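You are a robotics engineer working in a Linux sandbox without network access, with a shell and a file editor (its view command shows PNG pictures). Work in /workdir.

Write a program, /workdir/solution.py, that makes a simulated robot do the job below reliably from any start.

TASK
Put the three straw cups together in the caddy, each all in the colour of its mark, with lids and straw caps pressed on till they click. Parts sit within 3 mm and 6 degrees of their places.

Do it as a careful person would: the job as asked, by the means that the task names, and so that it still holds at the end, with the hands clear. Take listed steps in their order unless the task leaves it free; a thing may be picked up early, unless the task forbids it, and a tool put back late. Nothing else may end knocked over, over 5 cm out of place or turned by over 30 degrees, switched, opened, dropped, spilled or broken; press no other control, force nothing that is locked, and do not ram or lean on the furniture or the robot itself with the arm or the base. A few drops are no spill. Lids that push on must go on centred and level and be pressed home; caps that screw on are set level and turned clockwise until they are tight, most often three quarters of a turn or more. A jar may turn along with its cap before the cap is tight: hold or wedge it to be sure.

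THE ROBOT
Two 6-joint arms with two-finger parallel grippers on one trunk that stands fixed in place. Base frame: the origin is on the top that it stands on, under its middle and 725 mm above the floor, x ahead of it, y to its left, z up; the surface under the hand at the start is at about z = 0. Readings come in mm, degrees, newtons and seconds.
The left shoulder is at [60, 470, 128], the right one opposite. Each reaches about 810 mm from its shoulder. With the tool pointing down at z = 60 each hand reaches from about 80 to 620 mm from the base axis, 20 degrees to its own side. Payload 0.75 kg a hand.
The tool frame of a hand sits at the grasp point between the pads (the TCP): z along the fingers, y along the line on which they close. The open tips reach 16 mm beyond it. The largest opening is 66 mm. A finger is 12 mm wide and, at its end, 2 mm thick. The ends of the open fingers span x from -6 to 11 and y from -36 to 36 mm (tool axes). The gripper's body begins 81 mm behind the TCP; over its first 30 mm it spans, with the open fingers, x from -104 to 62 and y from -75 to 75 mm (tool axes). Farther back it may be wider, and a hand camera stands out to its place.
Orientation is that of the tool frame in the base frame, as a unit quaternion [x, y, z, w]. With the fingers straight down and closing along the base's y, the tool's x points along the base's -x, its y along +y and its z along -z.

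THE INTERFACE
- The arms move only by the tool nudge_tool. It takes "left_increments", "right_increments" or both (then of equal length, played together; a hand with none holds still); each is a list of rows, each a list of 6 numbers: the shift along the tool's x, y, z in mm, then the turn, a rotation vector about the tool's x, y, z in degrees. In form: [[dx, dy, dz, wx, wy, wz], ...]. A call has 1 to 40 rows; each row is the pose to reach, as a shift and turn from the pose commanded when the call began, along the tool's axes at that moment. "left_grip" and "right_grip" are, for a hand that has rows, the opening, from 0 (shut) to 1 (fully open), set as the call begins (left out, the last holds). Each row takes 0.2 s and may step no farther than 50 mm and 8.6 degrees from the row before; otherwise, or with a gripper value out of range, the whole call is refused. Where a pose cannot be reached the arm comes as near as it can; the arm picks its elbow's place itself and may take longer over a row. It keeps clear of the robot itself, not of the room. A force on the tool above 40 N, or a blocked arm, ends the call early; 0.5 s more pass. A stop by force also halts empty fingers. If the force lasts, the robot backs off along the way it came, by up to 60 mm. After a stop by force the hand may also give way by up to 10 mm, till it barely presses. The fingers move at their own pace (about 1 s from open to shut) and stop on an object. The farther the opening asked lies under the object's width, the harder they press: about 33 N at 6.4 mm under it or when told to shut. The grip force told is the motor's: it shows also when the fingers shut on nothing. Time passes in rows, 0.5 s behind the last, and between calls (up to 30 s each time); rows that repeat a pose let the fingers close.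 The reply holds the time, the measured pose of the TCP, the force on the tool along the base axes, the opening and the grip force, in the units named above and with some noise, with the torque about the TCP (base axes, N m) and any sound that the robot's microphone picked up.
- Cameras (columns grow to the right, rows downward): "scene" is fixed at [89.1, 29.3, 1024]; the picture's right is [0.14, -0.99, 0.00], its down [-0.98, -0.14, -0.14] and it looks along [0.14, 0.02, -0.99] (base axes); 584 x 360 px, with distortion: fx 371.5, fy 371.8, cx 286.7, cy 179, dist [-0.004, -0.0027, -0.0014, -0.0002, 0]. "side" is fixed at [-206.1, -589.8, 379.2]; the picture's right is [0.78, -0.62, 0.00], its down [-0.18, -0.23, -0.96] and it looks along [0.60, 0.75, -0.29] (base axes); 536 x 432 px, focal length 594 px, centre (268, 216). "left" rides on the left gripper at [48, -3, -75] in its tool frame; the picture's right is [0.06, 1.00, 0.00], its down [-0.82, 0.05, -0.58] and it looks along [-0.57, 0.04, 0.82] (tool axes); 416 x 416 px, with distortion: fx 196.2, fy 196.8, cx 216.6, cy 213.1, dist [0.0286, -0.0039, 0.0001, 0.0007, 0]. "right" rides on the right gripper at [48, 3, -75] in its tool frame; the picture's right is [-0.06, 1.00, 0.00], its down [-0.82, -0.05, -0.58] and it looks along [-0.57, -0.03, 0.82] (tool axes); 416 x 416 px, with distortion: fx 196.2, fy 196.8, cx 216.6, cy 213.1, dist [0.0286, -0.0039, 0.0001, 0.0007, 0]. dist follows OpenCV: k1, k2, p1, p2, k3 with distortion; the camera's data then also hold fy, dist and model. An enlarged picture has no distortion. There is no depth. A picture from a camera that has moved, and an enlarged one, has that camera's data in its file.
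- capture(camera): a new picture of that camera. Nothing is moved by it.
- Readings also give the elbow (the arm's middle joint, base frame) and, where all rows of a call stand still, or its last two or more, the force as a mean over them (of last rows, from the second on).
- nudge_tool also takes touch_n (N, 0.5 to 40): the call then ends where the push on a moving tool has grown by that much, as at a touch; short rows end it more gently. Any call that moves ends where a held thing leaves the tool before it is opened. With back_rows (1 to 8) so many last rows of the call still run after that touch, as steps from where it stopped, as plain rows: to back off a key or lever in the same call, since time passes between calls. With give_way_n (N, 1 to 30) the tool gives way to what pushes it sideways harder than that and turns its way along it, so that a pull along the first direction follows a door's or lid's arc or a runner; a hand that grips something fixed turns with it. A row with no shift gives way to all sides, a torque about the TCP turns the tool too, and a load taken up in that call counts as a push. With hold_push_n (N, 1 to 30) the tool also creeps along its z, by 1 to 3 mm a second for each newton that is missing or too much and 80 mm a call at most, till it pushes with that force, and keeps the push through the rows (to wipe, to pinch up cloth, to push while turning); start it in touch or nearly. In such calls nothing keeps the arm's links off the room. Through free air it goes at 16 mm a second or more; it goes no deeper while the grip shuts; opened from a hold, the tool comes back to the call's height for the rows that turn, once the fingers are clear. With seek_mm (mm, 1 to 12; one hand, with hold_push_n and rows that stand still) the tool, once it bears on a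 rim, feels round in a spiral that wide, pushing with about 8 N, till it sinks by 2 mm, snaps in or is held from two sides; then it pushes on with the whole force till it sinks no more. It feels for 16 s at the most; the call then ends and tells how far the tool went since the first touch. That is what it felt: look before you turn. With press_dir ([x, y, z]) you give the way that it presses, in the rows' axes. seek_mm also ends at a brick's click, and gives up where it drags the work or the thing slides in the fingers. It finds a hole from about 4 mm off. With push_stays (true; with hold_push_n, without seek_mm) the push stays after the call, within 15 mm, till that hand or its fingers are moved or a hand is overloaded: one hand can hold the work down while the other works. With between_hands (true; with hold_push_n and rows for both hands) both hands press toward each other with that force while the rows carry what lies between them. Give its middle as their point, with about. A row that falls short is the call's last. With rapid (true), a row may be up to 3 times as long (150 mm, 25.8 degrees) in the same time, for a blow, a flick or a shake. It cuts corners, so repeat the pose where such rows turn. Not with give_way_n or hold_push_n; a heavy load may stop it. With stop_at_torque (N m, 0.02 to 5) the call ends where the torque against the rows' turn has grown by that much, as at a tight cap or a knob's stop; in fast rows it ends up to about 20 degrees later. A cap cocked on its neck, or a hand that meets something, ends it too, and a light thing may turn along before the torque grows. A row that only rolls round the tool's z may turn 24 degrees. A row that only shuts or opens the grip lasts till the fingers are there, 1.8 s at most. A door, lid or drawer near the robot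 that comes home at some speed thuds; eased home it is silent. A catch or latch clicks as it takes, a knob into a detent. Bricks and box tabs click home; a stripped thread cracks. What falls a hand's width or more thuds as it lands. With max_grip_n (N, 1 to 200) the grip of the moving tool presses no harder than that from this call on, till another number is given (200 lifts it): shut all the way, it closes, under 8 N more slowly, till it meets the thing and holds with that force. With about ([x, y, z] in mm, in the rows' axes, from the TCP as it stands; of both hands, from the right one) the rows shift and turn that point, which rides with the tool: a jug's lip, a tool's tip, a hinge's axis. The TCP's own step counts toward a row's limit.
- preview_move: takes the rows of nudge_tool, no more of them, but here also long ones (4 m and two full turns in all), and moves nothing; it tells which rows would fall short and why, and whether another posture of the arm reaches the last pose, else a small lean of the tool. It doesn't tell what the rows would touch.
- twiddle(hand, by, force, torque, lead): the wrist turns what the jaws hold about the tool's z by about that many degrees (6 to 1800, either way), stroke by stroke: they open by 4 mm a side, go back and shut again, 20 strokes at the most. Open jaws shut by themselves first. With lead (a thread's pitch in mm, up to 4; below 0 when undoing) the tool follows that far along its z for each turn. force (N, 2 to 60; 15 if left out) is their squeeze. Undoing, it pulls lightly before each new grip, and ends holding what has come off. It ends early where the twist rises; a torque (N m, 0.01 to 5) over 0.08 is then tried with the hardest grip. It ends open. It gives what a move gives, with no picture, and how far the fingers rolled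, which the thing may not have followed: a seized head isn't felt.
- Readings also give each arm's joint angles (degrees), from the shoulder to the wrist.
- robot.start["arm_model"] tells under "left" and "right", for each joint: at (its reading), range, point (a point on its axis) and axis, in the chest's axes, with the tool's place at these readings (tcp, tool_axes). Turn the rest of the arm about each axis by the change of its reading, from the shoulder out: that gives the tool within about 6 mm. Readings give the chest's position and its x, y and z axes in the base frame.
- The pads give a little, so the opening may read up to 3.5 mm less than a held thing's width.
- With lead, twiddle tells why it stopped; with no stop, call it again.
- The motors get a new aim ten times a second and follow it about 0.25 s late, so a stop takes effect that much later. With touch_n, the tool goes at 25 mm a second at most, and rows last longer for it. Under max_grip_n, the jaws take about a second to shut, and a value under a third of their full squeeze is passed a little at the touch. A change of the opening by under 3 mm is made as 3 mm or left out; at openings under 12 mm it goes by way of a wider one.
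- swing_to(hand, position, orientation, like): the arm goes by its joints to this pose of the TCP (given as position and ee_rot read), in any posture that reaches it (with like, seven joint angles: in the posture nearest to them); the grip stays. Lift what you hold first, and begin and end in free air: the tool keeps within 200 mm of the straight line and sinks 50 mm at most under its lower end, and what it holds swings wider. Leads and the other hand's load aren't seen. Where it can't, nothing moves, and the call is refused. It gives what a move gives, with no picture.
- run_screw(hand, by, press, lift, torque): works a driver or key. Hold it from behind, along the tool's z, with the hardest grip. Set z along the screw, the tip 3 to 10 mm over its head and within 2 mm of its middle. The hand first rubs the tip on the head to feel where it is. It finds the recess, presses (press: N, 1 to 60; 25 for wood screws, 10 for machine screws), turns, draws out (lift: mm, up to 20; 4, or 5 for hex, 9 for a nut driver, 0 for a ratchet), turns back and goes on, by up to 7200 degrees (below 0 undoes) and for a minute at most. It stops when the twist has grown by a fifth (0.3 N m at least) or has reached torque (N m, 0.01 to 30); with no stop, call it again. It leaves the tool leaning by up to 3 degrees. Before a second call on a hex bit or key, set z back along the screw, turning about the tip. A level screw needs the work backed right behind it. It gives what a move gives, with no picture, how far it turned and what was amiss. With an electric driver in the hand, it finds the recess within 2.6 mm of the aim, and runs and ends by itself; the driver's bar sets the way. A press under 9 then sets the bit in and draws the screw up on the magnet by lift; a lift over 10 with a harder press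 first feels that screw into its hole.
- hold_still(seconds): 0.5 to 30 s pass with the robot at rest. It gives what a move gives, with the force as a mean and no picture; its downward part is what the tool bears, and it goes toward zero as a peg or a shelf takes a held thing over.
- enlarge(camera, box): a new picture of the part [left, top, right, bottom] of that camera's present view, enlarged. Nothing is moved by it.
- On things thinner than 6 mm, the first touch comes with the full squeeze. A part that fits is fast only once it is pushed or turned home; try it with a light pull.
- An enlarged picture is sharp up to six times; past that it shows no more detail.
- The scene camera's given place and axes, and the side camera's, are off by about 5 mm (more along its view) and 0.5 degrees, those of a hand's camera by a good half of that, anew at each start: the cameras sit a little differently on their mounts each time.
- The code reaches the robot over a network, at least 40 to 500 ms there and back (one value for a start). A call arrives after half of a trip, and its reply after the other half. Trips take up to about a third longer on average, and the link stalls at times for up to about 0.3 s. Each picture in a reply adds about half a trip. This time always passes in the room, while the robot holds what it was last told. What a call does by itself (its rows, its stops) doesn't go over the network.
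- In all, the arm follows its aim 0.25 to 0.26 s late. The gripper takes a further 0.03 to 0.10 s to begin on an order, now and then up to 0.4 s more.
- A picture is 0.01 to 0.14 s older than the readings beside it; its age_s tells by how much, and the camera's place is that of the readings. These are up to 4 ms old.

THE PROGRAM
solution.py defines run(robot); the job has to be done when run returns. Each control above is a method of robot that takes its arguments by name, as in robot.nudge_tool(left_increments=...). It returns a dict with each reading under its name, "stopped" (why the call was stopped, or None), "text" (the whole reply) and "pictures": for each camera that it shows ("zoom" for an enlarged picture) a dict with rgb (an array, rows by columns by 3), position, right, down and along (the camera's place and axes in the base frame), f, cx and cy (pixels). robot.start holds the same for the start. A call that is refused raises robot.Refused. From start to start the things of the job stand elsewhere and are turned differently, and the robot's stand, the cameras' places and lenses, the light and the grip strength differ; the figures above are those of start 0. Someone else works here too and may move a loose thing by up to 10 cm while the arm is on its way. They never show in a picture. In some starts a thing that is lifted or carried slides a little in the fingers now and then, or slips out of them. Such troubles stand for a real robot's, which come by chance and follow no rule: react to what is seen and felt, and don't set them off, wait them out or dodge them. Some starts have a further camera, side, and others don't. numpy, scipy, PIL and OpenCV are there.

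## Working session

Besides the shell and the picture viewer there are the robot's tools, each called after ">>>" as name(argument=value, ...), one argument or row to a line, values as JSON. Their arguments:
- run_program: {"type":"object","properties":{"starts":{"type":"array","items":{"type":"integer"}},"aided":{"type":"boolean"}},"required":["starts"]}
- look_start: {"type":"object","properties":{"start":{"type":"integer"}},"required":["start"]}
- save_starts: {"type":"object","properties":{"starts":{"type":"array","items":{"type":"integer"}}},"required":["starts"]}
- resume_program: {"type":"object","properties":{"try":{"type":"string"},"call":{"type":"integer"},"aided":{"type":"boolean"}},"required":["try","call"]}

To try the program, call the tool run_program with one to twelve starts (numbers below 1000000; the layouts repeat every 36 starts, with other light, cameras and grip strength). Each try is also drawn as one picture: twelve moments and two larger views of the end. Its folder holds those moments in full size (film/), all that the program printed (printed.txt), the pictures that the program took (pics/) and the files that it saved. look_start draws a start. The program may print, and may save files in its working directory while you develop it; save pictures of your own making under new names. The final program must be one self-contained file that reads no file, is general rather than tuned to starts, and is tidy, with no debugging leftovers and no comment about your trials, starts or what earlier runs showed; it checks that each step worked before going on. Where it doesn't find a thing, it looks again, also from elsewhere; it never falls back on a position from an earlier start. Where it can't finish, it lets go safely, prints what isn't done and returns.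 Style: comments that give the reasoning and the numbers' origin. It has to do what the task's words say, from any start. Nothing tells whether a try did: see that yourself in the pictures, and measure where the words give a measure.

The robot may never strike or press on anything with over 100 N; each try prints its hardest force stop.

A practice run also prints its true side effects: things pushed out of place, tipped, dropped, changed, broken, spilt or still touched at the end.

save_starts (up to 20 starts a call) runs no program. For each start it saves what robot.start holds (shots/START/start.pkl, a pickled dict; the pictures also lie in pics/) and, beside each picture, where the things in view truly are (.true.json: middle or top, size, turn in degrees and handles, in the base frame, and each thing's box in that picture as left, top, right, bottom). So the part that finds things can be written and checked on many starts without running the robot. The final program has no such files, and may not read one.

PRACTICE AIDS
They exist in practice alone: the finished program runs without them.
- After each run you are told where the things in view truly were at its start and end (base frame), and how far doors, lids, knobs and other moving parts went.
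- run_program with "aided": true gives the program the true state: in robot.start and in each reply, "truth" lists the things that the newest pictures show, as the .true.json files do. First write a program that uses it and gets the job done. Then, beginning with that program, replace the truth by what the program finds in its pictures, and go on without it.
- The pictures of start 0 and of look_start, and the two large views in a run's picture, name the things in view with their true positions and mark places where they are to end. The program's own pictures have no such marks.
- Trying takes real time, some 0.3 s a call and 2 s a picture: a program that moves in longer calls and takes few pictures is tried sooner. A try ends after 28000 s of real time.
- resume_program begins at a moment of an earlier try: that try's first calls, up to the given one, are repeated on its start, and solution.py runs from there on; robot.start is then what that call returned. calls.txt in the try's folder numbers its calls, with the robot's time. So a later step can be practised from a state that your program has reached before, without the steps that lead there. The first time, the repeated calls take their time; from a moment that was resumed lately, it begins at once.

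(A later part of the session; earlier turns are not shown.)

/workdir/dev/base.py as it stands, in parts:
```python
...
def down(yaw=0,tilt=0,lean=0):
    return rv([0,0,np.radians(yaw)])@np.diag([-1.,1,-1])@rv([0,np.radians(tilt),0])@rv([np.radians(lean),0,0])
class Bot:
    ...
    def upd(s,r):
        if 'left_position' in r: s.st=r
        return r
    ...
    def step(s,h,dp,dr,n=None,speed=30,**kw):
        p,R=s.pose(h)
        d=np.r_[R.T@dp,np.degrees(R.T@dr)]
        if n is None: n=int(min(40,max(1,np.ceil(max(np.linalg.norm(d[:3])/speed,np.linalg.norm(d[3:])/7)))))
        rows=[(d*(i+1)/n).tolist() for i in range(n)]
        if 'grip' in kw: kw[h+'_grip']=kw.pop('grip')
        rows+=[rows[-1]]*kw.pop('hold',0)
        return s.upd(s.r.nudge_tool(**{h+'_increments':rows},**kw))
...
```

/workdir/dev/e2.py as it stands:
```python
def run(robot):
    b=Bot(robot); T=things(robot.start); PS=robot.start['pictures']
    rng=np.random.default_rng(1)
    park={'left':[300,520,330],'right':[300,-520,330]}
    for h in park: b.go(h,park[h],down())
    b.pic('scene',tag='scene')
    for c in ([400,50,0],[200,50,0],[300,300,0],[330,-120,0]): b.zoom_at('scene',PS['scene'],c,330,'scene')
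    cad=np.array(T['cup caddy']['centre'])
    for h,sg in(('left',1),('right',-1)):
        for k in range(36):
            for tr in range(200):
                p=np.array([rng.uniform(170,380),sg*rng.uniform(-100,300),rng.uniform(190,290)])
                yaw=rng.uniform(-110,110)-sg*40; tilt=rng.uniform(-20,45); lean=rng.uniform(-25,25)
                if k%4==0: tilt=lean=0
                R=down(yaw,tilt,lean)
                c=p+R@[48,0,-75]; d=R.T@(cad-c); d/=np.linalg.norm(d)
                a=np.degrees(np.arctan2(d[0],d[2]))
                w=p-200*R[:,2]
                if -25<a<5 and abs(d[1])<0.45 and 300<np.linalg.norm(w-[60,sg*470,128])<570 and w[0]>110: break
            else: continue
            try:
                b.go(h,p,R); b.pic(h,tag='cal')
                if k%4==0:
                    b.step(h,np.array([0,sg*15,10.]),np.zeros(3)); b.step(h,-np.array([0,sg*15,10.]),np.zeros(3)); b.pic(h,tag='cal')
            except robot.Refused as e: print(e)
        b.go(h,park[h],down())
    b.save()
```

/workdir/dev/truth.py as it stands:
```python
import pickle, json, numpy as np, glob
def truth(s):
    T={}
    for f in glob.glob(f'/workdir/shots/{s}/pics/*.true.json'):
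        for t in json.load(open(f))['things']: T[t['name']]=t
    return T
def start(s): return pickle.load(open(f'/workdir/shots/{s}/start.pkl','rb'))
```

View /workdir/dev/m.png

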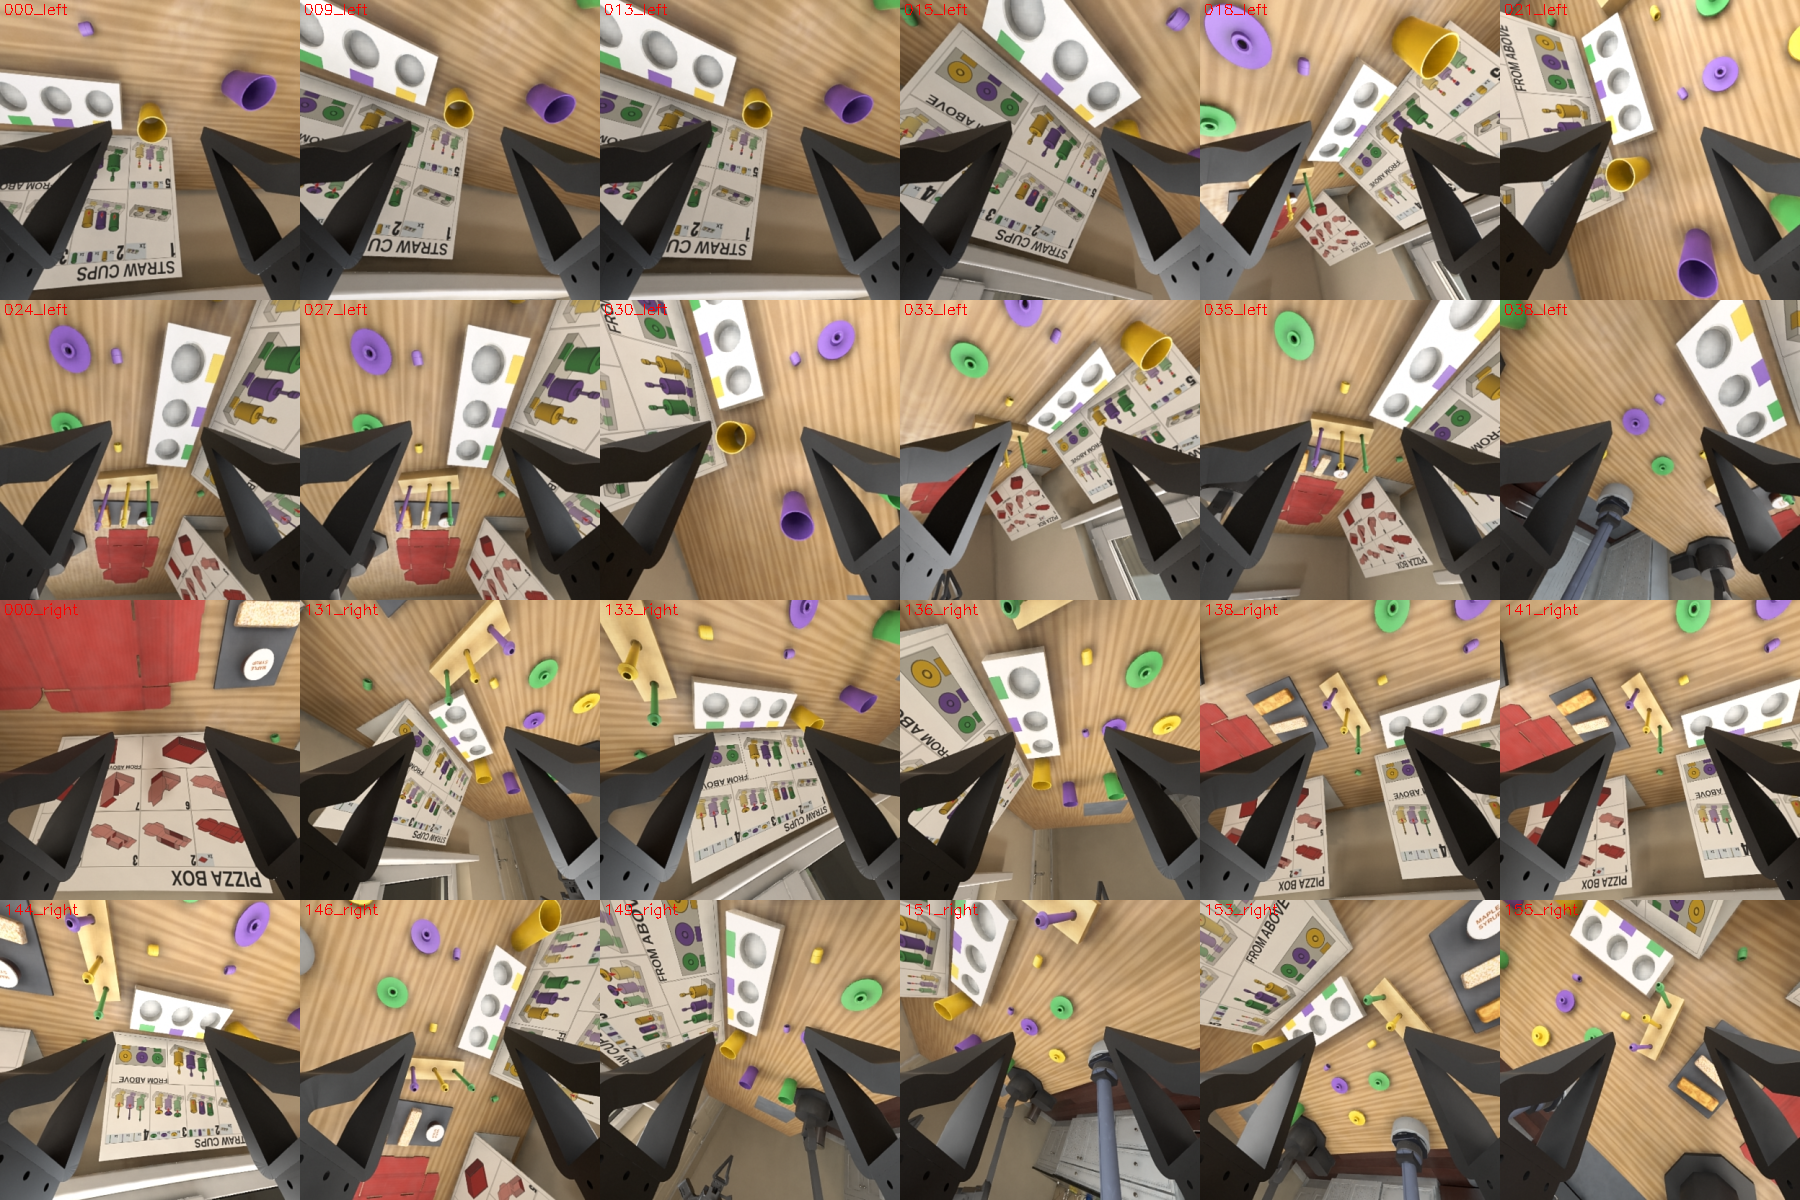

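```bash
cd /workdir; cat > dev/cstat.py <<'E'
import sys; sys.path.insert(0,'/workdir/dev')
from truth import *
import cv2
tiles=[]
for s in range(36):
    d=start(s); P=d['pictures']['scene']; im=P['rgb']
    T=json.load(open(f'/workdir/shots/{s}/pics/000_scene.true.json'))['things']
    row=[]
    for t in T:
        if t['name'] in('yellow beaker lid',) and 'box' in t:
            l,tp,r,b=t['box']; 
            if r-l<14 or b-tp<14: continue
            c=im[tp:b,l:r].reshape(-1,3).astype(float)
            cu,cv=(l+r)//2,(tp+b)//2; w=(r-l)
            ins=np.median(im[cv-w//3:cv+w//3,cu-w//3:cu+w//3].reshape(-1,3),0)
            out=np.median(im[max(0,cv-w*3//2):cv+w*3//2,max(0,cu-w*3//2):cu+w*3//2].reshape(-1,3),0)
            hs=lambda x:cv2.cvtColor(np.float32(x/255)[None,None],cv2.COLOR_RGB2HSV)[0,0]
            print(s,ins,np.round(hs(ins)[:2],2),out,np.round(hs(out)[:2],2))
E
python3 dev/cstat.py
python3 - <<'E'
import sys; sys.path.insert(0,'/workdir/dev')
from truth import *
import cv2
# hue/sat density over all pictures
Hs=np.zeros((100,180))
for s in range(36):
    for c,P in start(s)['pictures'].items():
        im=cv2.GaussianBlur(P['rgb'],(0,0),0.8).astype(np.float32)/255
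        h=cv2.cvtColor(im,cv2.COLOR_RGB2HSV).reshape(-1,3); h=h[h[:,2]>0.15]
        Hs+=np.histogram2d(h[:,1],h[:,0],[100,180],[[0,1],[0,360]])[0]
g=np.log1p(Hs); g=(g/g.max()*255).astype(np.uint8)
g=cv2.applyColorMap(cv2.resize(g,(1440,500),interpolation=0),cv2.COLORMAP_JET)
for x in range(0,360,20): cv2.putText(g,str(x),(x*4,12),0,.4,(255,255,255)); cv2.line(g,(x*4,0),(x*4,500),(255,255,255),1)
for y in range(0,10): cv2.line(g,(0,y*50),(1440,y*50),(200,200,200),1)
cv2.imwrite('/workdir/dev/m.png',g)
E
```

```text
0 [250.  236.5 116. ] [53.96  0.54] [211.5 173.  120. ] [34.75  0.43]
1 [253. 224.  88.] [49.45  0.65] [196. 160. 112.] [34.29  0.43]
2 [201. 177.  53.] [50.27  0.74] [142. 120.  85.] [36.84  0.4 ]
3 [209. 180.  79.] [46.62  0.62] [153. 128.  93.] [35.    0.39]
4 [222. 199.  92.] [49.38  0.59] [184. 146. 102.] [32.2   0.45]
5 [236.5 184.   46. ] [43.46  0.81] [159. 123.  85.] [30.81  0.47]
6 [245. 236. 124.] [55.54  0.49] [202. 175. 133.] [36.52  0.34]
7 [234.  200.5  83. ] [46.69  0.65] [181. 151. 108.] [35.34  0.4 ]
8 [233. 205. 115.] [45.76  0.51] [180. 149. 114.] [31.82  0.37]
9 [241.  197.5  67. ] [45.    0.72] [192. 156. 111.] [33.33  0.42]
10 [234. 196.  73.] [45.84  0.69] [175. 147. 107.] [35.29  0.39]
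11 [223. 188.  55.] [47.5   0.75] [183. 158. 114.] [38.26  0.38]
13 [170.5 146.   45. ] [48.29  0.74] [114.  94.  70.] [32.73  0.39]
14 [236. 202.  74.] [47.41  0.69] [182. 153. 112.] [35.14  0.38]
15 [254.  227.5  96. ] [49.94  0.62] [218. 176. 124.] [33.19  0.43]
16 [245. 209.  99.] [45.21  0.6 ] [176. 146. 107.] [33.91  0.39]
17 [232. 234. 168.] [61.82  0.28] [221. 190. 127.] [40.21  0.43]
18 [203.  173.5  71. ] [46.59  0.65] [154. 129.  96.] [34.14  0.38]
20 [205. 168.  44.] [46.21  0.79] [148. 120.  80.] [35.29  0.46]
21 [241.5 198.   41.5] [46.95  0.83] [173. 136.  88.] [33.88  0.49]
22 [253. 232. 111.] [51.13  0.56] [206. 168. 122.] [32.86  0.41]
23 [242. 205.  87.] [45.68  0.64] [177. 144. 110.] [30.45  0.38]
24 [54. 55. 56.] [2.1e+02 4.0e-02] [112.   91.5  72. ] [29.25  0.36]
25 [255.  255.  205.5] [60.    0.19] [255. 229. 165.] [42.67  0.35]
26 [197.  171.   62.5] [48.4   0.68] [140. 119.  86.] [36.67  0.39]
27 [229.  189.5  54. ] [46.46  0.76] [177. 143.  98.] [34.18  0.45]
28 [255. 218.  69.] [48.06  0.73] [205. 160. 103.] [33.53  0.5 ]
29 [224. 194.  82.] [47.32  0.63] [170. 146. 110.] [36.    0.35]
30 [254. 231. 110.] [50.42  0.57] [210. 174. 130.] [33.    0.38]
31 [239. 202.  87.] [45.39  0.64] [180. 147. 105.] [33.6   0.42]
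32 [230. 187.  86.] [42.08  0.63] [168. 133. 101.] [28.66  0.4 ]
33 [255. 230. 101.] [50.26  0.6 ] [211. 169. 125.] [30.7   0.41]
34 [255. 235. 133.] [50.16  0.48] [212. 172. 132.] [30.    0.38]
35 [255. 255. 219.] [60.    0.14] [239. 192. 134.] [33.14  0.44]
```

View /workdir/dev/m.png

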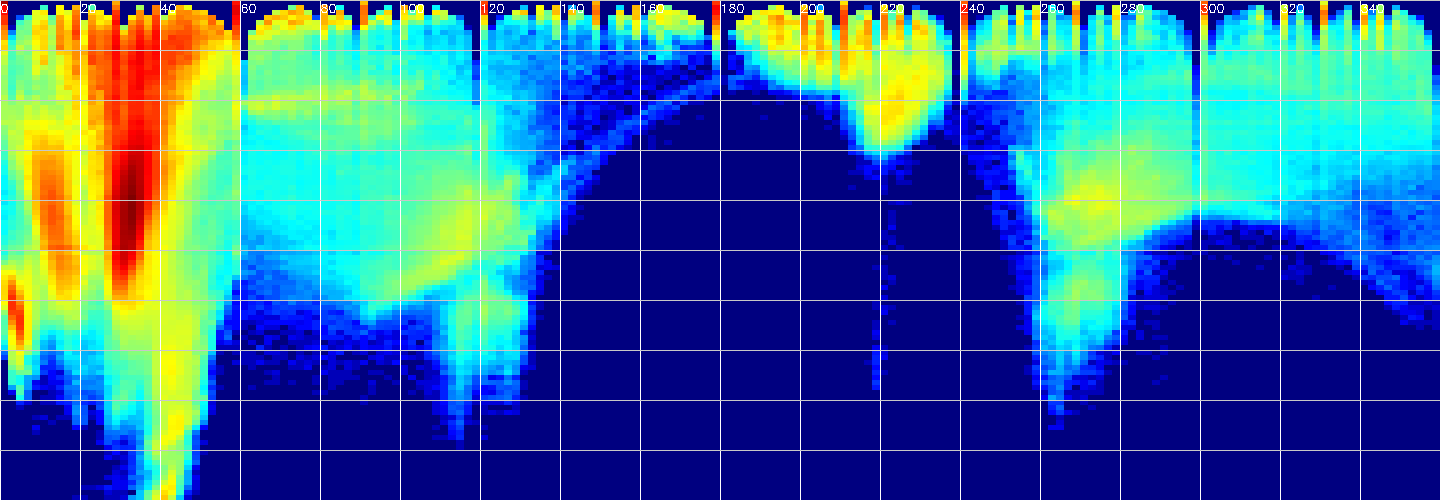

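```bash
cd /workdir; mkdir -p src; cat > src/a_geom.py <<'E'
import itertools

import cv2
import numpy as np
from scipy.spatial import ConvexHull
from scipy.spatial.transform import Rotation

COLOURS = ("green", "purple", "yellow")
SIDES = ("left", "right")
UP = np.array([0.0, 0.0, 1.0])
DEG = np.pi / 180


# ---------------------------------------------------------------- poses
# A pose is a 4 x 4 matrix in the base frame; lengths are mm, angles radians.

def unit(v):
    v = np.asarray(v, float)
    return v / np.maximum(np.linalg.norm(v, axis=-1, keepdims=True), 1e-12)


def rot(vector):
    return cv2.Rodrigues(np.array(vector, float))[0]


def rotvec(R):
    return Rotation.from_matrix(R).as_rotvec()


def pose(p=(0, 0, 0), R=None):
    T = np.eye(4)
    T[:3, 3] = p
    if R is not None:
        T[:3, :3] = R
    return T


def inv(T):
    return pose(-T[:3, :3].T @ T[:3, 3], T[:3, :3].T)


def apply(T, X):
    return np.asarray(X, float) @ T[:3, :3].T + T[:3, 3]


def moved(T, step):
    """T shifted by step[:3] and turned about its own origin by step[3:] (base axes)."""
    return pose(T[:3, 3] + step[:3], rot(step[3:]) @ T[:3, :3])


def shifted(T, by):
    return pose(T[:3, 3] + by, T[:3, :3])


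def gap(T, goal):
    """The step that moves T to goal."""
    return np.r_[goal[:3, 3] - T[:3, 3], rotvec(goal[:3, :3] @ T[:3, :3].T)]


def turn_between(a, b):
    """The least rotation (as a vector) that lays direction a on direction b."""
    c = np.cross(a, b)
    if np.linalg.norm(c) < 1e-9 and np.dot(a, b) < 0:
        return np.pi * unit(np.cross(a, [0.36, 0.48, 0.8]))
    return unit(c) * np.arctan2(np.linalg.norm(c), np.dot(a, b))


def along(p, axis):
    """Pose of a round part at p whose own z lies along axis."""
    return pose(p, rot(turn_between(UP, unit(axis))))


def heading(angle):
    return np.array([np.cos(angle), np.sin(angle), 0.0])


def tool_axes(yaw, pitch=0.0, lean=0.0):
    """Fingers down with the camera looking toward yaw; pitch raises them that way, lean to the side."""
    return rot(UP * yaw) @ np.diag([-1.0, 1.0, -1.0]) @ rot([0, -pitch, 0]) @ rot([lean, 0, 0])
E
cat > src/b_shapes.py <<'E'


# ---------------------------------------------------------------- shapes

class Solid:
    """A union of convex pieces, for lines of sight and clearances."""

    def __init__(self, clouds):
        self.clouds = [np.asarray(c, float) for c in clouds]
        self.planes = [np.unique(ConvexHull(c).equations.round(5), axis=0) for c in self.clouds]
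        points = np.vstack(self.clouds)
        self.middle = (points.min(0) + points.max(0)) / 2
        self.radius = np.linalg.norm(points - self.middle, axis=1).max()

    def distance(self, X):
        """Distance of points from the surface, below 0 inside (a lower bound beside corners)."""
        return np.min([(X @ p[:, :3].T + p[:, 3]).max(-1) for p in self.planes], axis=0)

    def hit(self, eye, rays):
        """The multiple of each ray at which it enters, or infinity."""
        first = np.full(len(rays), np.inf)
        for p in self.planes:
            slope = rays @ p[:, :3].T
            t = -(p[:, :3] @ eye + p[:, 3]) / np.where(np.abs(slope) < 1e-9, 1e-9, slope)
            enter = np.where(slope <= -1e-9, t, 0).max(1)
            leave = np.where(slope > -1e-9, t, np.inf).min(1)
            first = np.where(enter < leave, np.minimum(first, enter), first)
        return first


def ring(r, z, n=24, centre=(0, 0)):
    a = np.arange(n) * 2 * np.pi / n
    return np.c_[centre[0] + r * np.cos(a), centre[1] + r * np.sin(a), np.full(n, float(z))]


def box(xs, ys, zs):
    return np.array(list(itertools.product(xs, ys, zs)), float)


def line(a, b, outward, n):
    """Edge samples from a to b: points, their direction and a direction that leads outward."""
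    a, b = np.array(a, float), np.array(b, float)
    X = a + (np.arange(n)[:, None] + 1.0) / (n + 1) * (b - a)
    return X, np.tile(unit(b - a), (n, 1)), np.tile(np.array(outward, float), (n, 1))


def circle(r, z, n, centre=(0, 0)):
    out = ring(1, 0, n)
    return ring(r, z, n, centre), np.cross(UP, out), out


def joined(samples):
    return tuple(np.vstack(part) for part in zip(*samples))


def rectangle(xs, ys, z, spacing):
    nx, ny = (int(abs(v[1] - v[0]) / spacing) for v in (xs, ys))
    return joined([line((xs[0], y, z), (xs[1], y, z), (0, s, 0), nx) for y, s in zip(ys, (-1, 1))]
                  + [line((x, ys[0], z), (x, ys[1], z), (s, 0, 0), ny) for x, s in zip(xs, (-1, 1))])


class Round(Solid):
    """A turned part, from convex profiles of (radius, height); bores are (radius, height, facing)."""

    def __init__(self, profiles, bores=()):
        super().__init__([np.vstack([ring(r, z) for r, z in p]) for p in profiles])
        self.profiles, self.bores = profiles, bores
        self.length = max(z for p in profiles for _, z in p)

    def edges(self, eye, colour):
        """The outline as seen from eye (in the part's axes), and the dark mouth of a bore."""
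        samples, out = [], ring(1, 0, 48)
        reach, bearing = np.hypot(eye[0], eye[1]) + 1e-9, np.arctan2(eye[1], eye[0])
        for profile in self.profiles:
            faces = [(np.tile(-UP, (48, 1)), np.full(48, eye[2] < profile[0][1]))]
            for (r0, z0), (r1, z1) in zip(profile, profile[1:]):
                slope = (r1 - r0) / (z1 - z0)
                limit = (r0 + slope * (eye[2] - z0)) / reach
                faces.append((unit(out - slope * UP), out @ eye > limit * reach))
                if abs(limit) < 1:
                    for a in (bearing + np.arccos(limit), bearing - np.arccos(limit)):
                        h = heading(a)
                        n = int(np.clip(np.hypot(z1 - z0, r1 - r0) / self.radius * 14, 1, 26))
                        samples.append(line(h * r0 + UP * z0, h * r1 + UP * z1, h - slope * UP, n))
            faces.append((np.tile(UP, (48, 1)), np.full(48, eye[2] > profile[-1][1])))
            for (r, z), (n0, seen0), (n1, seen1) in zip(profile, faces, faces[1:]):
                keep = (seen0 != seen1) & (np.arange(48) % (1 if r > 0.25 * self.radius else 3) == 0)
                X, tangent, _ = circle(r, z, 48)
                samples.append((X[keep], tangent[keep], (n0 + n1)[keep]))
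        found = [(colour, True, joined(samples))]
        for r, z, facing in self.bores:
            if facing * (eye[2] - z) > 0.9 * reach:      # else the chamfer hides it
                found.append(("dark", False, circle(r, z, 20)))
        return found
E
cat > dev/shapes0.py <<'E'
BEAKER = Round([[(25, 0), (26, 2), (29.5, 88)]])
LID = Round([[(23, 0), (27.3, 6), (27.3, 9)], [(30, 9), (30, 12)], [(9, 12), (9, 21)]], [(4.5, 19, 1)])
STRAW = Round([[(4, 0), (4, 140)], [(4.1, 124), (7, 127), (7, 129)]], [(2.8, 140, 1)])
CAP = Round([[(8.5, 0), (8.5, 15), (6, 20)]], [(4.2, 1.5, -1)])
class Caddy(Solid):
    def __init__(self,L=125,W=49,H=32,pitch=80,wy=5,wr=28,mw=20,m0=29,m1=49):
        super().__init__([box((-L,L),(-W,W),(0,H))]); self.d=(L,W,H,pitch,wy,wr,mw,m0,m1)
    def edges(self,eye,colour):
        L,W,H,pitch,wy,wr,mw,m0,m1=self.d
        X,t,o=rectangle((-L,L),(-W,W),H,6)
        k=~((X[:,1]<-W+1)&(np.abs((X[:,0]+pitch/2)%pitch-pitch/2)<mw+3))
        f=[('white',False,(X[k],t[k],o[k]))]
        for i,c in enumerate(COLOURS):
            x=(i-1)*pitch
            X,t,o=rectangle((x-mw,x+mw),(-m1,-m0),H,4); k=X[:,1]>-m1+1
            f.append((c,False,(X[k],t[k],o[k])))
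            f.append(('grey',False,circle(wr,H,30,(x,wy))))
        return f
CADDY=Caddy()
E
cat > src/c_view.py <<'E'


# ---------------------------------------------------------------- pictures

def ramp(x, zero, one):
    return np.clip((x - zero) / (one - zero), 0, 1)


class View:
    """One picture with the pose of its camera (x right, y down, z along the view)."""

    def __init__(self, picture, camera, wood=None):
        self.camera = camera
        self.rgb = picture["rgb"].astype(np.float32) / 255
        self.size = np.array(self.rgb.shape[1::-1])
        self.f = np.array([picture["f"], picture.get("fy", picture["f"])])
        # The given centre counts from the picture's edge, array indices from the first pixel's middle.
        self.centre = np.array([picture["cx"], picture["cy"]]) - 0.5
        self.dist = np.array(picture.get("dist", np.zeros(5)), float)
        u, _, vt = np.linalg.svd(np.c_[picture["right"], picture["down"], picture["along"]])
        self.given = pose(picture["position"], u @ vt)
        self.T = self.given
        self.hsv = cv2.cvtColor(cv2.GaussianBlur(self.rgb, (0, 0), 0.8), cv2.COLOR_RGB2HSV)
        self.wood = wood or self.wood_tone()
        self.maps = {}

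    def wood_tone(self):
        """Hue and saturation of the table top: they give this camera's colour cast."""
        h, s, v = self.hsv.reshape(-1, 3).T
        wood = (h > 22) & (h < 44) & (s > 0.3) & (s < 0.6) & (v > 0.35) & (v < 0.97)
        return (np.median(h[wood]), np.median(s[wood])) if wood.mean() > 0.03 else (33.0, 0.42)

    def map(self, name):
        """How much each pixel looks like the named colour, from 0 to 1."""
        if name not in self.maps:
            h, s, v = cv2.split(self.hsv)
            if name == "green":
                m = ramp(h, 62, 88) * ramp(h, 175, 155) * ramp(s, 0.08, 0.2) * ramp(s * v, 0.02, 0.06)
            elif name == "purple":
                m = ramp(h, 238, 254) * ramp(h, 335, 305) * ramp(s, 0.08, 0.2) * ramp(s * v, 0.02, 0.06)
            elif name == "yellow":
                # Against wood, yellow is greener in the light and more saturated in the shade.
                score = (h - self.wood[0]) / 12 + (s - self.wood[1]) / 0.45
                m = (ramp(score, 0.55, 1.15) * ramp(h, 76, 66) * ramp(h, self.wood[0] - 3, self.wood[0] + 2)
                     * np.maximum(ramp(s, 0.25, 0.4), ramp(s, 0.06, 0.14) * ramp(v, 0.82, 0.92))
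                     * ramp(s * v, 0.05, 0.1))
            elif name == "white":
                m = v * (1 - s)
            elif name == "grey":
                m = 1 - v
            else:
                m = -0.5 * np.log(v + 0.04)
            self.maps[name] = m.astype(np.float32)
        return self.maps[name]

    def pixels(self, C):
        """Pixels of points given in the camera's axes."""
        xy = C[..., :2] / np.maximum(C[..., 2:], 1e-3)
        if self.dist.any():
            k1, k2, p1, p2, k3 = self.dist
            x, y = xy[..., 0], xy[..., 1]
            r2 = np.minimum(x * x + y * y, 4.0)
            xy = xy * (1 + r2 * (k1 + r2 * (k2 + r2 * k3)))[..., None] + np.stack(
                [2 * p1 * x * y + p2 * (r2 + 2 * x * x), p1 * (r2 + 2 * y * y) + 2 * p2 * x * y], -1)
        return xy * self.f + self.centre

    def project(self, X):
        return self.pixels(apply(inv(self.T), X))

    def flat(self, uv):
        """Points at depth 1, in the camera's axes, that show at these pixels."""
        uv = np.asarray(uv, float)
        C = np.concatenate([(uv - self.centre) / self.f, np.ones(uv.shape[:-1] + (1,))], -1)
        for _ in range(5 if self.dist.any() else 0):
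            C[..., :2] += (uv - self.pixels(C)) / self.f
        return C

    def rays(self, uv):
        return self.flat(uv) @ self.T[:3, :3].T

    def on_level(self, uv, z):
        rays = self.rays(uv)
        return self.T[:3, 3] + rays * ((z - self.T[2, 3]) / np.minimum(rays[..., 2:], -1e-3))

    def depth(self, X):
        return (np.asarray(X) - self.T[:3, 3]) @ self.T[:3, 2]

    def inside(self, uv, margin=0):
        return np.all((uv >= margin) & (uv <= self.size - 1 - margin), axis=-1)

    def sample(self, image, uv):
        uv = uv.astype(np.float32)
        return cv2.remap(image, uv[..., 0], uv[..., 1], cv2.INTER_LINEAR, borderMode=cv2.BORDER_REPLICATE)

    def find_edges(self, name, uv, normal, reach):
        """Where, along each outward normal, the named colour ends: offsets in pixels and weights."""
        s = np.arange(-np.ceil(reach) - 4, np.ceil(reach) + 4.1, 0.5)
        points = uv[:, None] + s[None, :, None] * normal[:, None]
        total = np.cumsum(self.sample(self.map(name), points), axis=1)
        fall = (2 * total[:, 4:-4] - total[:, :-8] - total[:, 8:]) / 4       # 2 px in against 2 px out
        fall, at = fall[:, 4:-4], s[8:-8] + 0.25
        best = np.argmax(fall * (1 - 0.5 * (at / (reach + 1)) ** 2), axis=1)
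        rows = np.arange(len(uv))
        strength = fall[rows, best] * (1 if name in COLOURS else 4)
        # The colour maps are not linear, so the edge is placed half way between the colours beside it.
        near = np.arange(-3, 3.1, 0.5)
        offset = at[best]
        for _ in range(2):
            rgb = self.sample(self.rgb, uv[:, None] + (offset[:, None] + near)[..., None] * normal[:, None])
            change = rgb[:, 1:3].mean(1) - rgb[:, -3:-1].mean(1)
            slope = np.maximum(np.einsum("nsc,nc->ns", rgb[:, :-1] - rgb[:, 1:], change), 0) ** 2
            offset = offset + slope @ (near[:-1] + 0.25) / (slope.sum(1) + 1e-12)
        found = uv + offset[:, None] * normal
        good = (np.abs(offset - at[best]) < 2.5) & self.inside(found, 3)
        return offset, ramp(strength, 0.15, 0.5) * good


class Edges:
    """Points of a shape, each matched with the plane through the camera on which it was seen."""

    def __init__(self, view, shape, T, colour, reach, blockers=()):
        self.view = view
        to_part = inv(T) @ view.T
        to_camera = inv(to_part)
        eye = to_part[:3, 3]
        kept, self.expected = [], 0
        for name, outline, (X, tangent, outward) in shape.edges(eye, colour):
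            C = apply(to_camera, X)
            uv = view.pixels(C)
            ok = (C[:, 2] > 15) & view.inside(uv, 4)
            if not ok.any():
                continue
            X, C, uv = X[ok], C[ok], uv[ok]
            t = unit(view.pixels(apply(to_camera, X + 0.05 * tangent[ok])) - uv)
            normal = np.c_[t[:, 1], -t[:, 0]]
            out = view.pixels(apply(to_camera, X + 0.05 * outward[ok])) - uv
            normal *= np.where((normal * out).sum(1) < 0, -1, 1)[:, None]
            ok = np.ones(len(X), bool)
            beside = view.flat(uv + 2 * normal) * C[:, 2:]
            if outline:
                ok &= np.isinf(shape.hit(eye, beside @ to_part[:3, :3].T))
            for other, T_other, other_colour in blockers:
                M = inv(T_other) @ view.T
                for rays in (beside, view.flat(uv - 2 * normal) * C[:, 2:]):
                    ok &= other.hit(M[:3, 3], rays @ M[:3, :3].T) > (1e9 if other_colour == name else 0.995)
            if not ok.any():
                continue
            self.expected += ok.sum()
            X, uv, normal, t = X[ok], uv[ok], normal[ok], t[ok]
            offset, weight = view.find_edges(name, uv, normal, reach)
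            found = uv + offset[:, None] * normal
            at = view.flat(found)
            plane = np.cross(at, view.flat(found + t))
            plane /= (plane * view.flat(found + normal)).sum(1)[:, None]     # so that it reads in pixels
            kept.append((X[weight > 0], plane[weight > 0], weight[weight > 0]))
        empty = (np.zeros((0, 3)), np.zeros((0, 3)), np.zeros(0))
        self.X, self.plane, self.weight = (np.concatenate(part) for part in zip(empty, *kept))

    def residuals(self, T_camera, T):
        """Misfits in pixels, their gradients for a shift of the points, and the points."""
        X = apply(T, self.X)
        C = apply(inv(T_camera), X)
        r = (self.plane * C).sum(1) / C[:, 2]
        return r, (self.plane - r[:, None] * UP) / C[:, 2:] @ T_camera[:3, :3].T, X

    def normal_form(self, T_camera, T, scale):
        """Information and pull for a step of the part (see moved), with outliers weighted down."""
        r, gradient, X = self.residuals(T_camera, T)
        J = np.c_[gradient, np.cross(X - T[:3, 3], gradient)]
        w = self.weight / (1 + (r / scale) ** 2) ** 2
        # Neighbouring samples err alike: an outline counts as 25 readings of 0.5 px at most.
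        w = w / max(1, len(w) / 25) / max(0.5, scale / 2) ** 2
        return J.T @ (J * w[:, None]), -J.T @ (w * r)

    def support(self, T_camera, T, tolerance):
        """How many samples lie on an edge."""
        return self.weight[np.abs(self.residuals(T_camera, T)[0]) < tolerance].sum()


def carried_to(T_from, T_to):
    """The matrix that tells a step about one origin as a step about another."""
    A = np.eye(6)
    A[:3, 3:] = np.cross(np.eye(3), T_to[:3, 3] - T_from[:3, 3]).T
    return A
E
cat > dev/lib.py <<'E'
import pickle, json, glob, sys
for f in ['src/a_geom.py','src/b_shapes.py','dev/shapes0.py','src/c_view.py']: exec(open('/workdir/'+f).read())
np.set_printoptions(precision=2,suppress=True,linewidth=200)
def truth_objs(truth):
    O={}
    for t in truth:
        n=t['name']; c=np.array(t['centre'],float); w=n.split()
        if n=='cup caddy': O[n]=[CADDY,pose(c-[0,0,16],rot(UP*t['yaw']*DEG)),None]
        elif w[0] in COLOURS:
            if n.endswith('beaker'): O[n]=[BEAKER,pose(c-[0,0,44]),w[0]]
            elif n.endswith('lid'): O[n]=[LID,pose([c[0],c[1],0]),w[0]]
            elif n.endswith('straw'): O[n]=[STRAW,pose(c-[0,0,70]),w[0]]
            elif n.endswith('cap'):
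                a=heading(t['yaw']*DEG); O[n]=[CAP,along(np.r_[c[:2],8.5]-10*a,a),w[0]]
    return O
def draw(view,objs,k=2,reach=None,blockers=()):
    im=cv2.resize((view.rgb*255).astype(np.uint8)[...,::-1],None,fx=k,fy=k,interpolation=cv2.INTER_CUBIC).copy()
    for sh,T,c in objs:
        eye=apply(inv(T),view.T[:3,3])
        for name,ol,(X,t,o) in sh.edges(eye,c):
            W=apply(T,X)
            for uv,z in zip(view.project(W),view.depth(W)):
                if z>10 and np.abs(uv).max()<3000: cv2.circle(im,tuple(np.round(((uv+.5)*k-.5)*8).astype(int)),8,(0,0,255) if name!='dark' else (255,255,0),-1,cv2.LINE_AA,3)
    return im
def grid(ims,cols,out='/workdir/dev/m.png'):
    H=max(i.shape[0] for i in ims);W=max(i.shape[1] for i in ims)
    g=np.zeros(((len(ims)+cols-1)//cols*H,cols*W,3),np.uint8)
    for k,i in enumerate(ims): g[k//cols*H:k//cols*H+i.shape[0],k%cols*W:k%cols*W+i.shape[1]]=i
    cv2.imwrite(out,g)
E
cat > dev/t1.py <<'E'
exec(open('/workdir/dev/lib.py').read())
L=pickle.load(open('/workdir/runs/005_start6/log.pkl','rb'))
O=truth_objs(L['start']['truth'])
ims=[]
for e in L['log'][1:5]:
    v=View(e['pic'],e['cam']); ims.append(draw(v,O.values(),1.5))
for e in L['log'][10:12]:
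    v=View(e['pic'],e['cam']); ims.append(draw(v,O.values(),1.3))
grid(ims,2)
E
python3 dev/t1.py
```

```text
(no output)
```

View /workdir/dev/m.png

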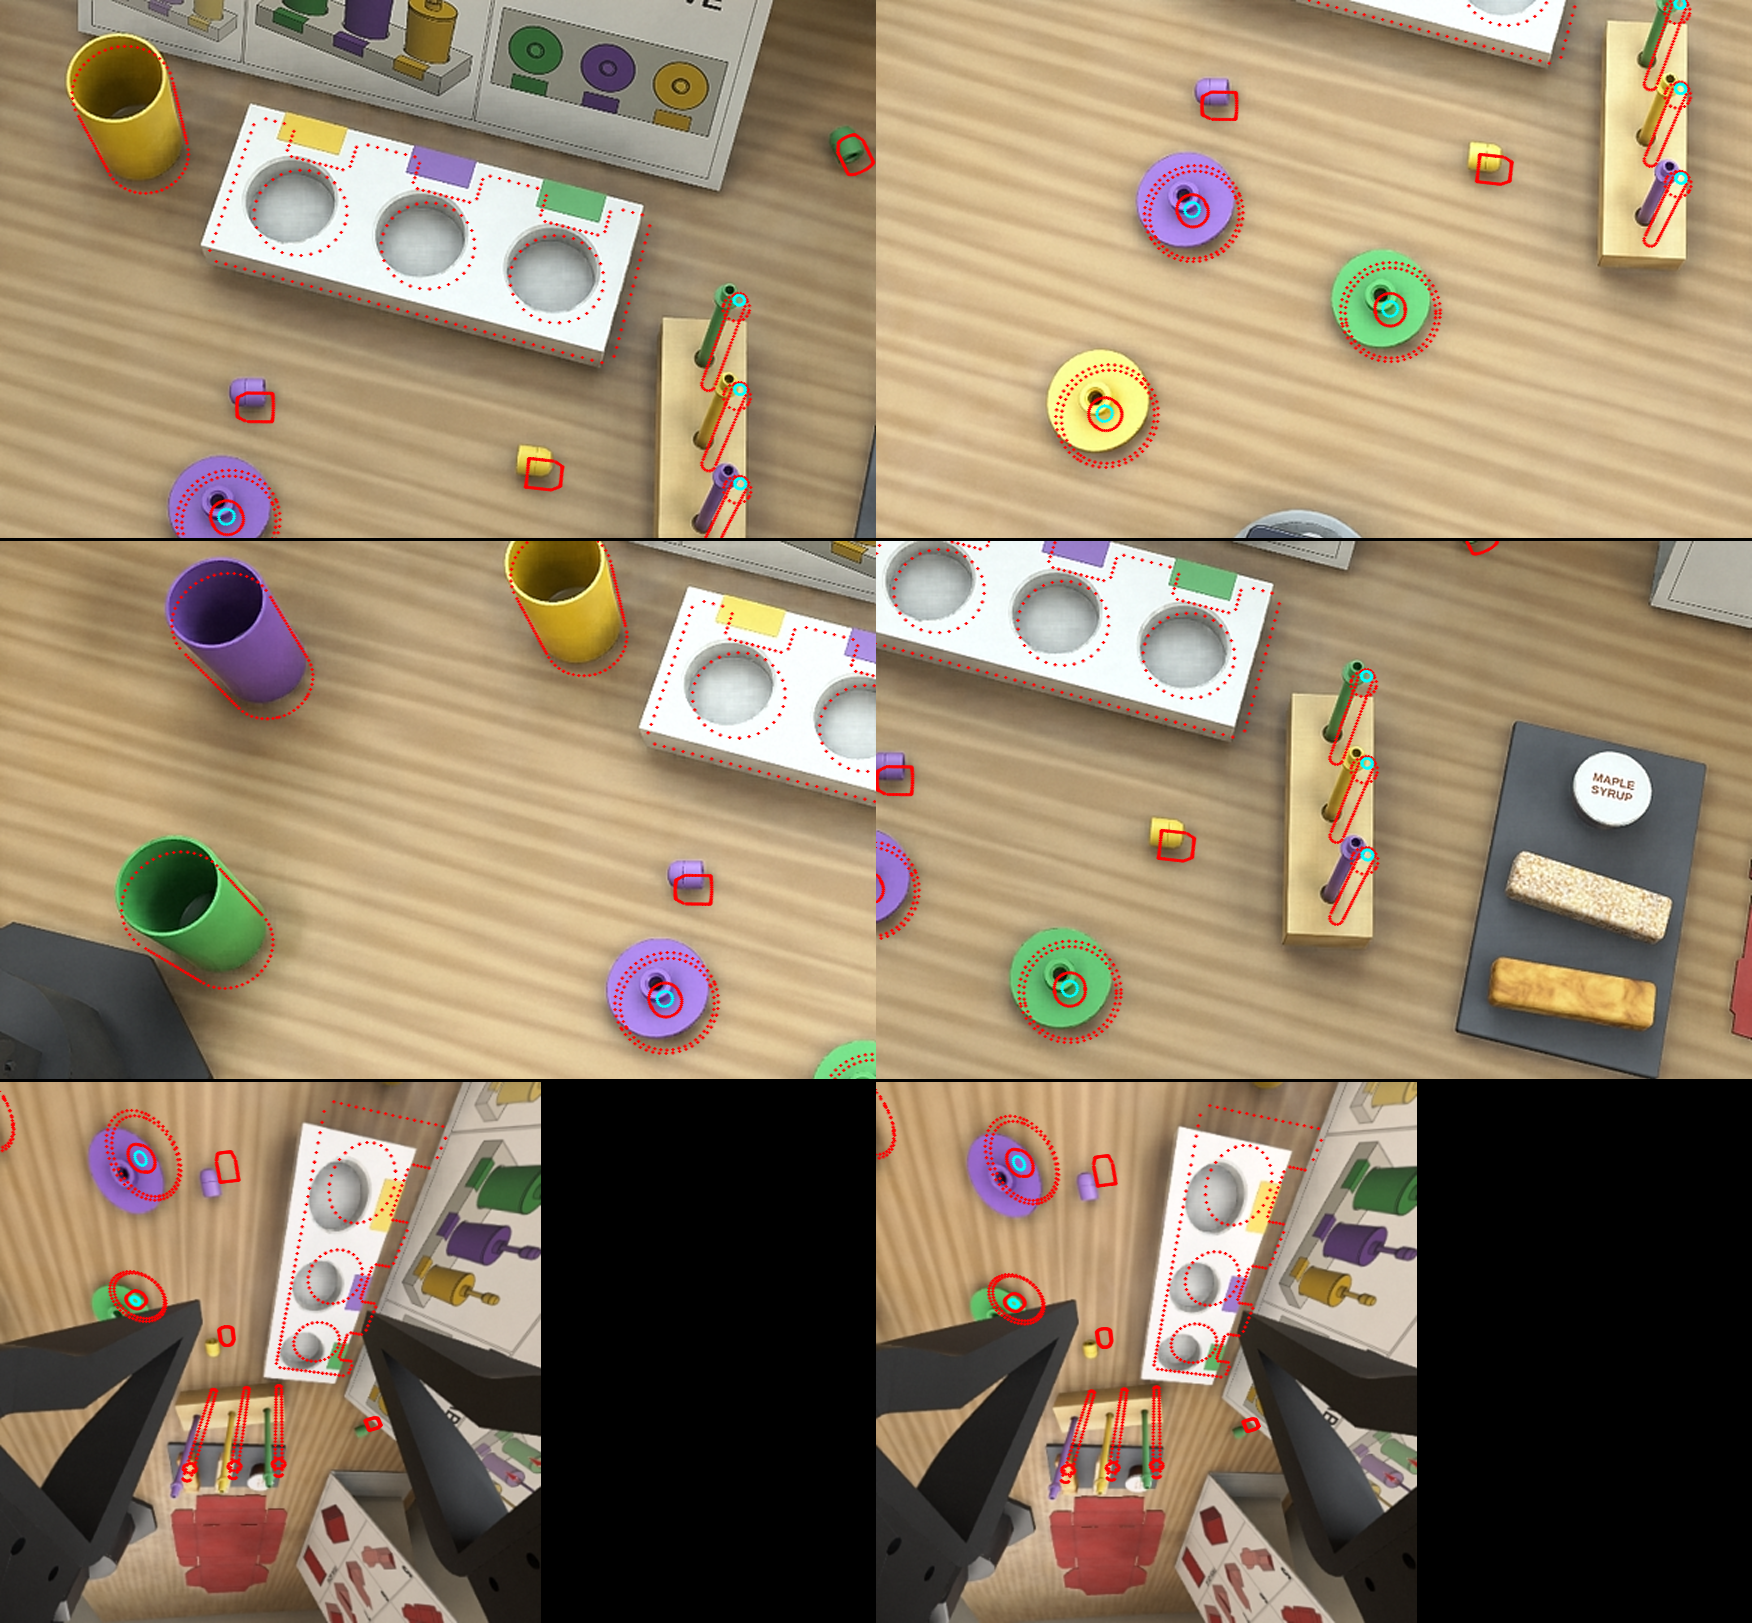

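```bash
cd /workdir; cat >> dev/shapes0.py <<'E'
HOLDER=Solid([box((-75,75),(-25,25),(0,32))])
def finger(sg):
    return np.vstack([box((-7.5,7.5),(-sg*1.5,sg*4),(17.5,)),box((-28,35),(-sg*1.5,sg*25),(-42,-60))])
FING={1:Solid([finger(1)]),-1:Solid([finger(-1)])}
def mount(h):
    s=1 if h=='left' else -1
    u,_,vt=np.linalg.svd(np.c_[[0.06*s,1,0],[-0.82,0.05*s,-0.58],[-0.57,0.035*s,0.82]])
    return pose([48,-3*s,-75],u@vt)
def read(st,h): return pose(st[h+'_position'],Rotation.from_quat(st[h+'_ee_rot']).as_matrix())
def finger_blockers(v,h,w=66):
    T=v.T@inv(mount(h))
    return [(FING[s],T@pose([0,s*w/2,0]),None) for s in(1,-1)]
E
cat > dev/t2.py <<'E'
exec(open('/workdir/dev/lib.py').read())
run=sys.argv[1]
L=pickle.load(open(f'/workdir/runs/{run}/log.pkl','rb'))
O=truth_objs(L['start']['truth'])
for e in L['log']:
    for k,o in truth_objs(e['truth']).items(): O.setdefault(k,o)
st=[O[c+' straw'][1][:3,3] for c in COLOURS]
d=st[0]-st[1]; HT=pose(np.r_[st[2][:2],0],rot(UP*np.arctan2(d[1],d[0])))
def blockers(v,n):
    b=[tuple(o) for k,o in O.items() if k!=n]+[(HOLDER,HT,None)]
    if v.camera in SIDES: b+=finger_blockers(v,v.camera)
    return b
def all_edges(v,reach): return {n:Edges(v,o[0],o[1],o[2],reach,blockers(v,n)) for n,o in O.items() if v.inside(v.project(o[1][:3,3]),-100) and v.depth(o[1][:3,3])>0}
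def coarse(v):
    pts=[]
    for n,(sh,T,c) in O.items():
        if n.endswith('lid'): pts.append((c,apply(T,ring(20,12,8))))
        if n.endswith('beaker'): pts.append((c,apply(T,np.vstack([ring(18,20,4),ring(20,75,4)]))))
        if n.endswith('cap'): pts.append((c,apply(T,ring(3,10,4))))
        if n=='cup caddy':
            for i,c in enumerate(COLOURS): pts.append((c,apply(T,ring(7,32,8,((i-1)*80,-39)))))
    T0=v.T; best=(-1,T0)
    maps={c:cv2.GaussianBlur(v.map(c),(0,0),2) for c in COLOURS}
    Tt=T0@inv(mount(v.camera)) if v.camera in SIDES else T0
    sc=1 if v.camera in SIDES else .15
    for a in itertools.product(np.arange(-7,7.1,1.4)*sc,repeat=3):
        T=moved(Tt,np.r_[0,0,0,np.array(a)*DEG])@inv(Tt)@T0; v.T=T; s=0
        for c in COLOURS:
            X=np.vstack([x for k,x in pts if k==c]); uv=v.project(X)
            s+=(v.sample(maps[c],uv[None])[0]*v.inside(uv)).sum()
        if s>best[0]: best=(s,T)
    v.T=best[1]
def fitcam(v):
    for reach in (12,8,5,3,2):
        E=all_edges(v,reach)
        for it in range(3):
            H=np.diag([1/30**2]*3+[1/.2**2]*3); g=H@gap(v.T,v.given)
            for n,e in E.items():
                h,gg=e.normal_form(v.T,O[n][1],max(reach/2,.7)); A=-carried_to(v.T,O[n][1]); H+=A.T@h@A; g+=A.T@gg
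            v.T=moved(v.T,np.linalg.solve(H,g))
    return E,H
V=[]
for e in L['log']:
    v=View(e['pic'],e['cam']); v.st=e['st']; coarse(v); E,H=fitcam(v)
    v.fr=sum(x.support(v.T,O[n][1],1) for n,x in E.items())/max(1,sum(x.expected for x in E.values()))
    v.sd=np.sqrt(np.diag(np.linalg.inv(H))); v.maps={}; V.append(v)
pickle.dump((O,HT,[(v.T,v.fr,v.sd) for v in V]),open(f'/workdir/dev/{run}_init.pkl','wb'))
print(np.array([v.fr for v in V]))
grid([draw(v,O.values(),1) for v in V[1:3]+V[5:15]],4)
E
time python3 dev/t2.py 005_start3 & time python3 dev/t2.py 005_start6; wait
```

```text
[0.77 0.74 0.79 0.73 0.76 0.76 0.73 0.76 0.77 0.74 0.79 0.79 0.69 0.76 0.76 0.67 0.67 0.76 0.74 0.73 0.76 0.77 0.76 0.75 0.72 0.79 0.74 0.78 0.76 0.71 0.73 0.74 0.82 0.82 0.78 0.72 0.73 0.81 0.77
 0.73 0.81 0.8  0.77 0.71 0.75 0.75 0.74 0.76 0.73 0.74 0.82 0.79 0.8  0.77 0.74 0.75 0.77 0.83 0.77 0.74 0.75 0.76 0.76 0.71 0.8  0.78 0.83 0.74 0.74 0.76 0.73 0.81 0.86 0.76 0.77 0.78 0.8  0.72
 0.76 0.73 0.8  0.69 0.8 ]
[0.77 0.59 0.65 0.58 0.7  0.76 0.78 0.76 0.81 0.75 0.8  0.78 0.82 0.73 0.81 0.81 0.81 0.66 0.78 0.86 0.8  0.81 0.76 0.78 0.72 0.82 0.82 0.81 0.79 0.82 0.76 0.74 0.73 0.79 0.74 0.74 0.75 0.82 0.82
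 0.78 0.71 0.73 0.78 0.81 0.81 0.8  0.81 0.81 0.73 0.83 0.75 0.79 0.77 0.76 0.74 0.78 0.79 0.79 0.8  0.78 0.78 0.79 0.79 0.78 0.81 0.7  0.72 0.8  0.73 0.77 0.73 0.72 0.67 0.72 0.91 0.71 0.73 0.7
 0.77 0.75 0.7  0.71 0.72 0.77 0.7  0.78 0.77 0.8  0.79 0.72 0.79 0.78 0.79 0.8  0.78]
real	0m55.013s
user	0m54.035s
sys	0m0.544s

real	1m3.174s
user	1m2.136s
sys	0m0.703s
```

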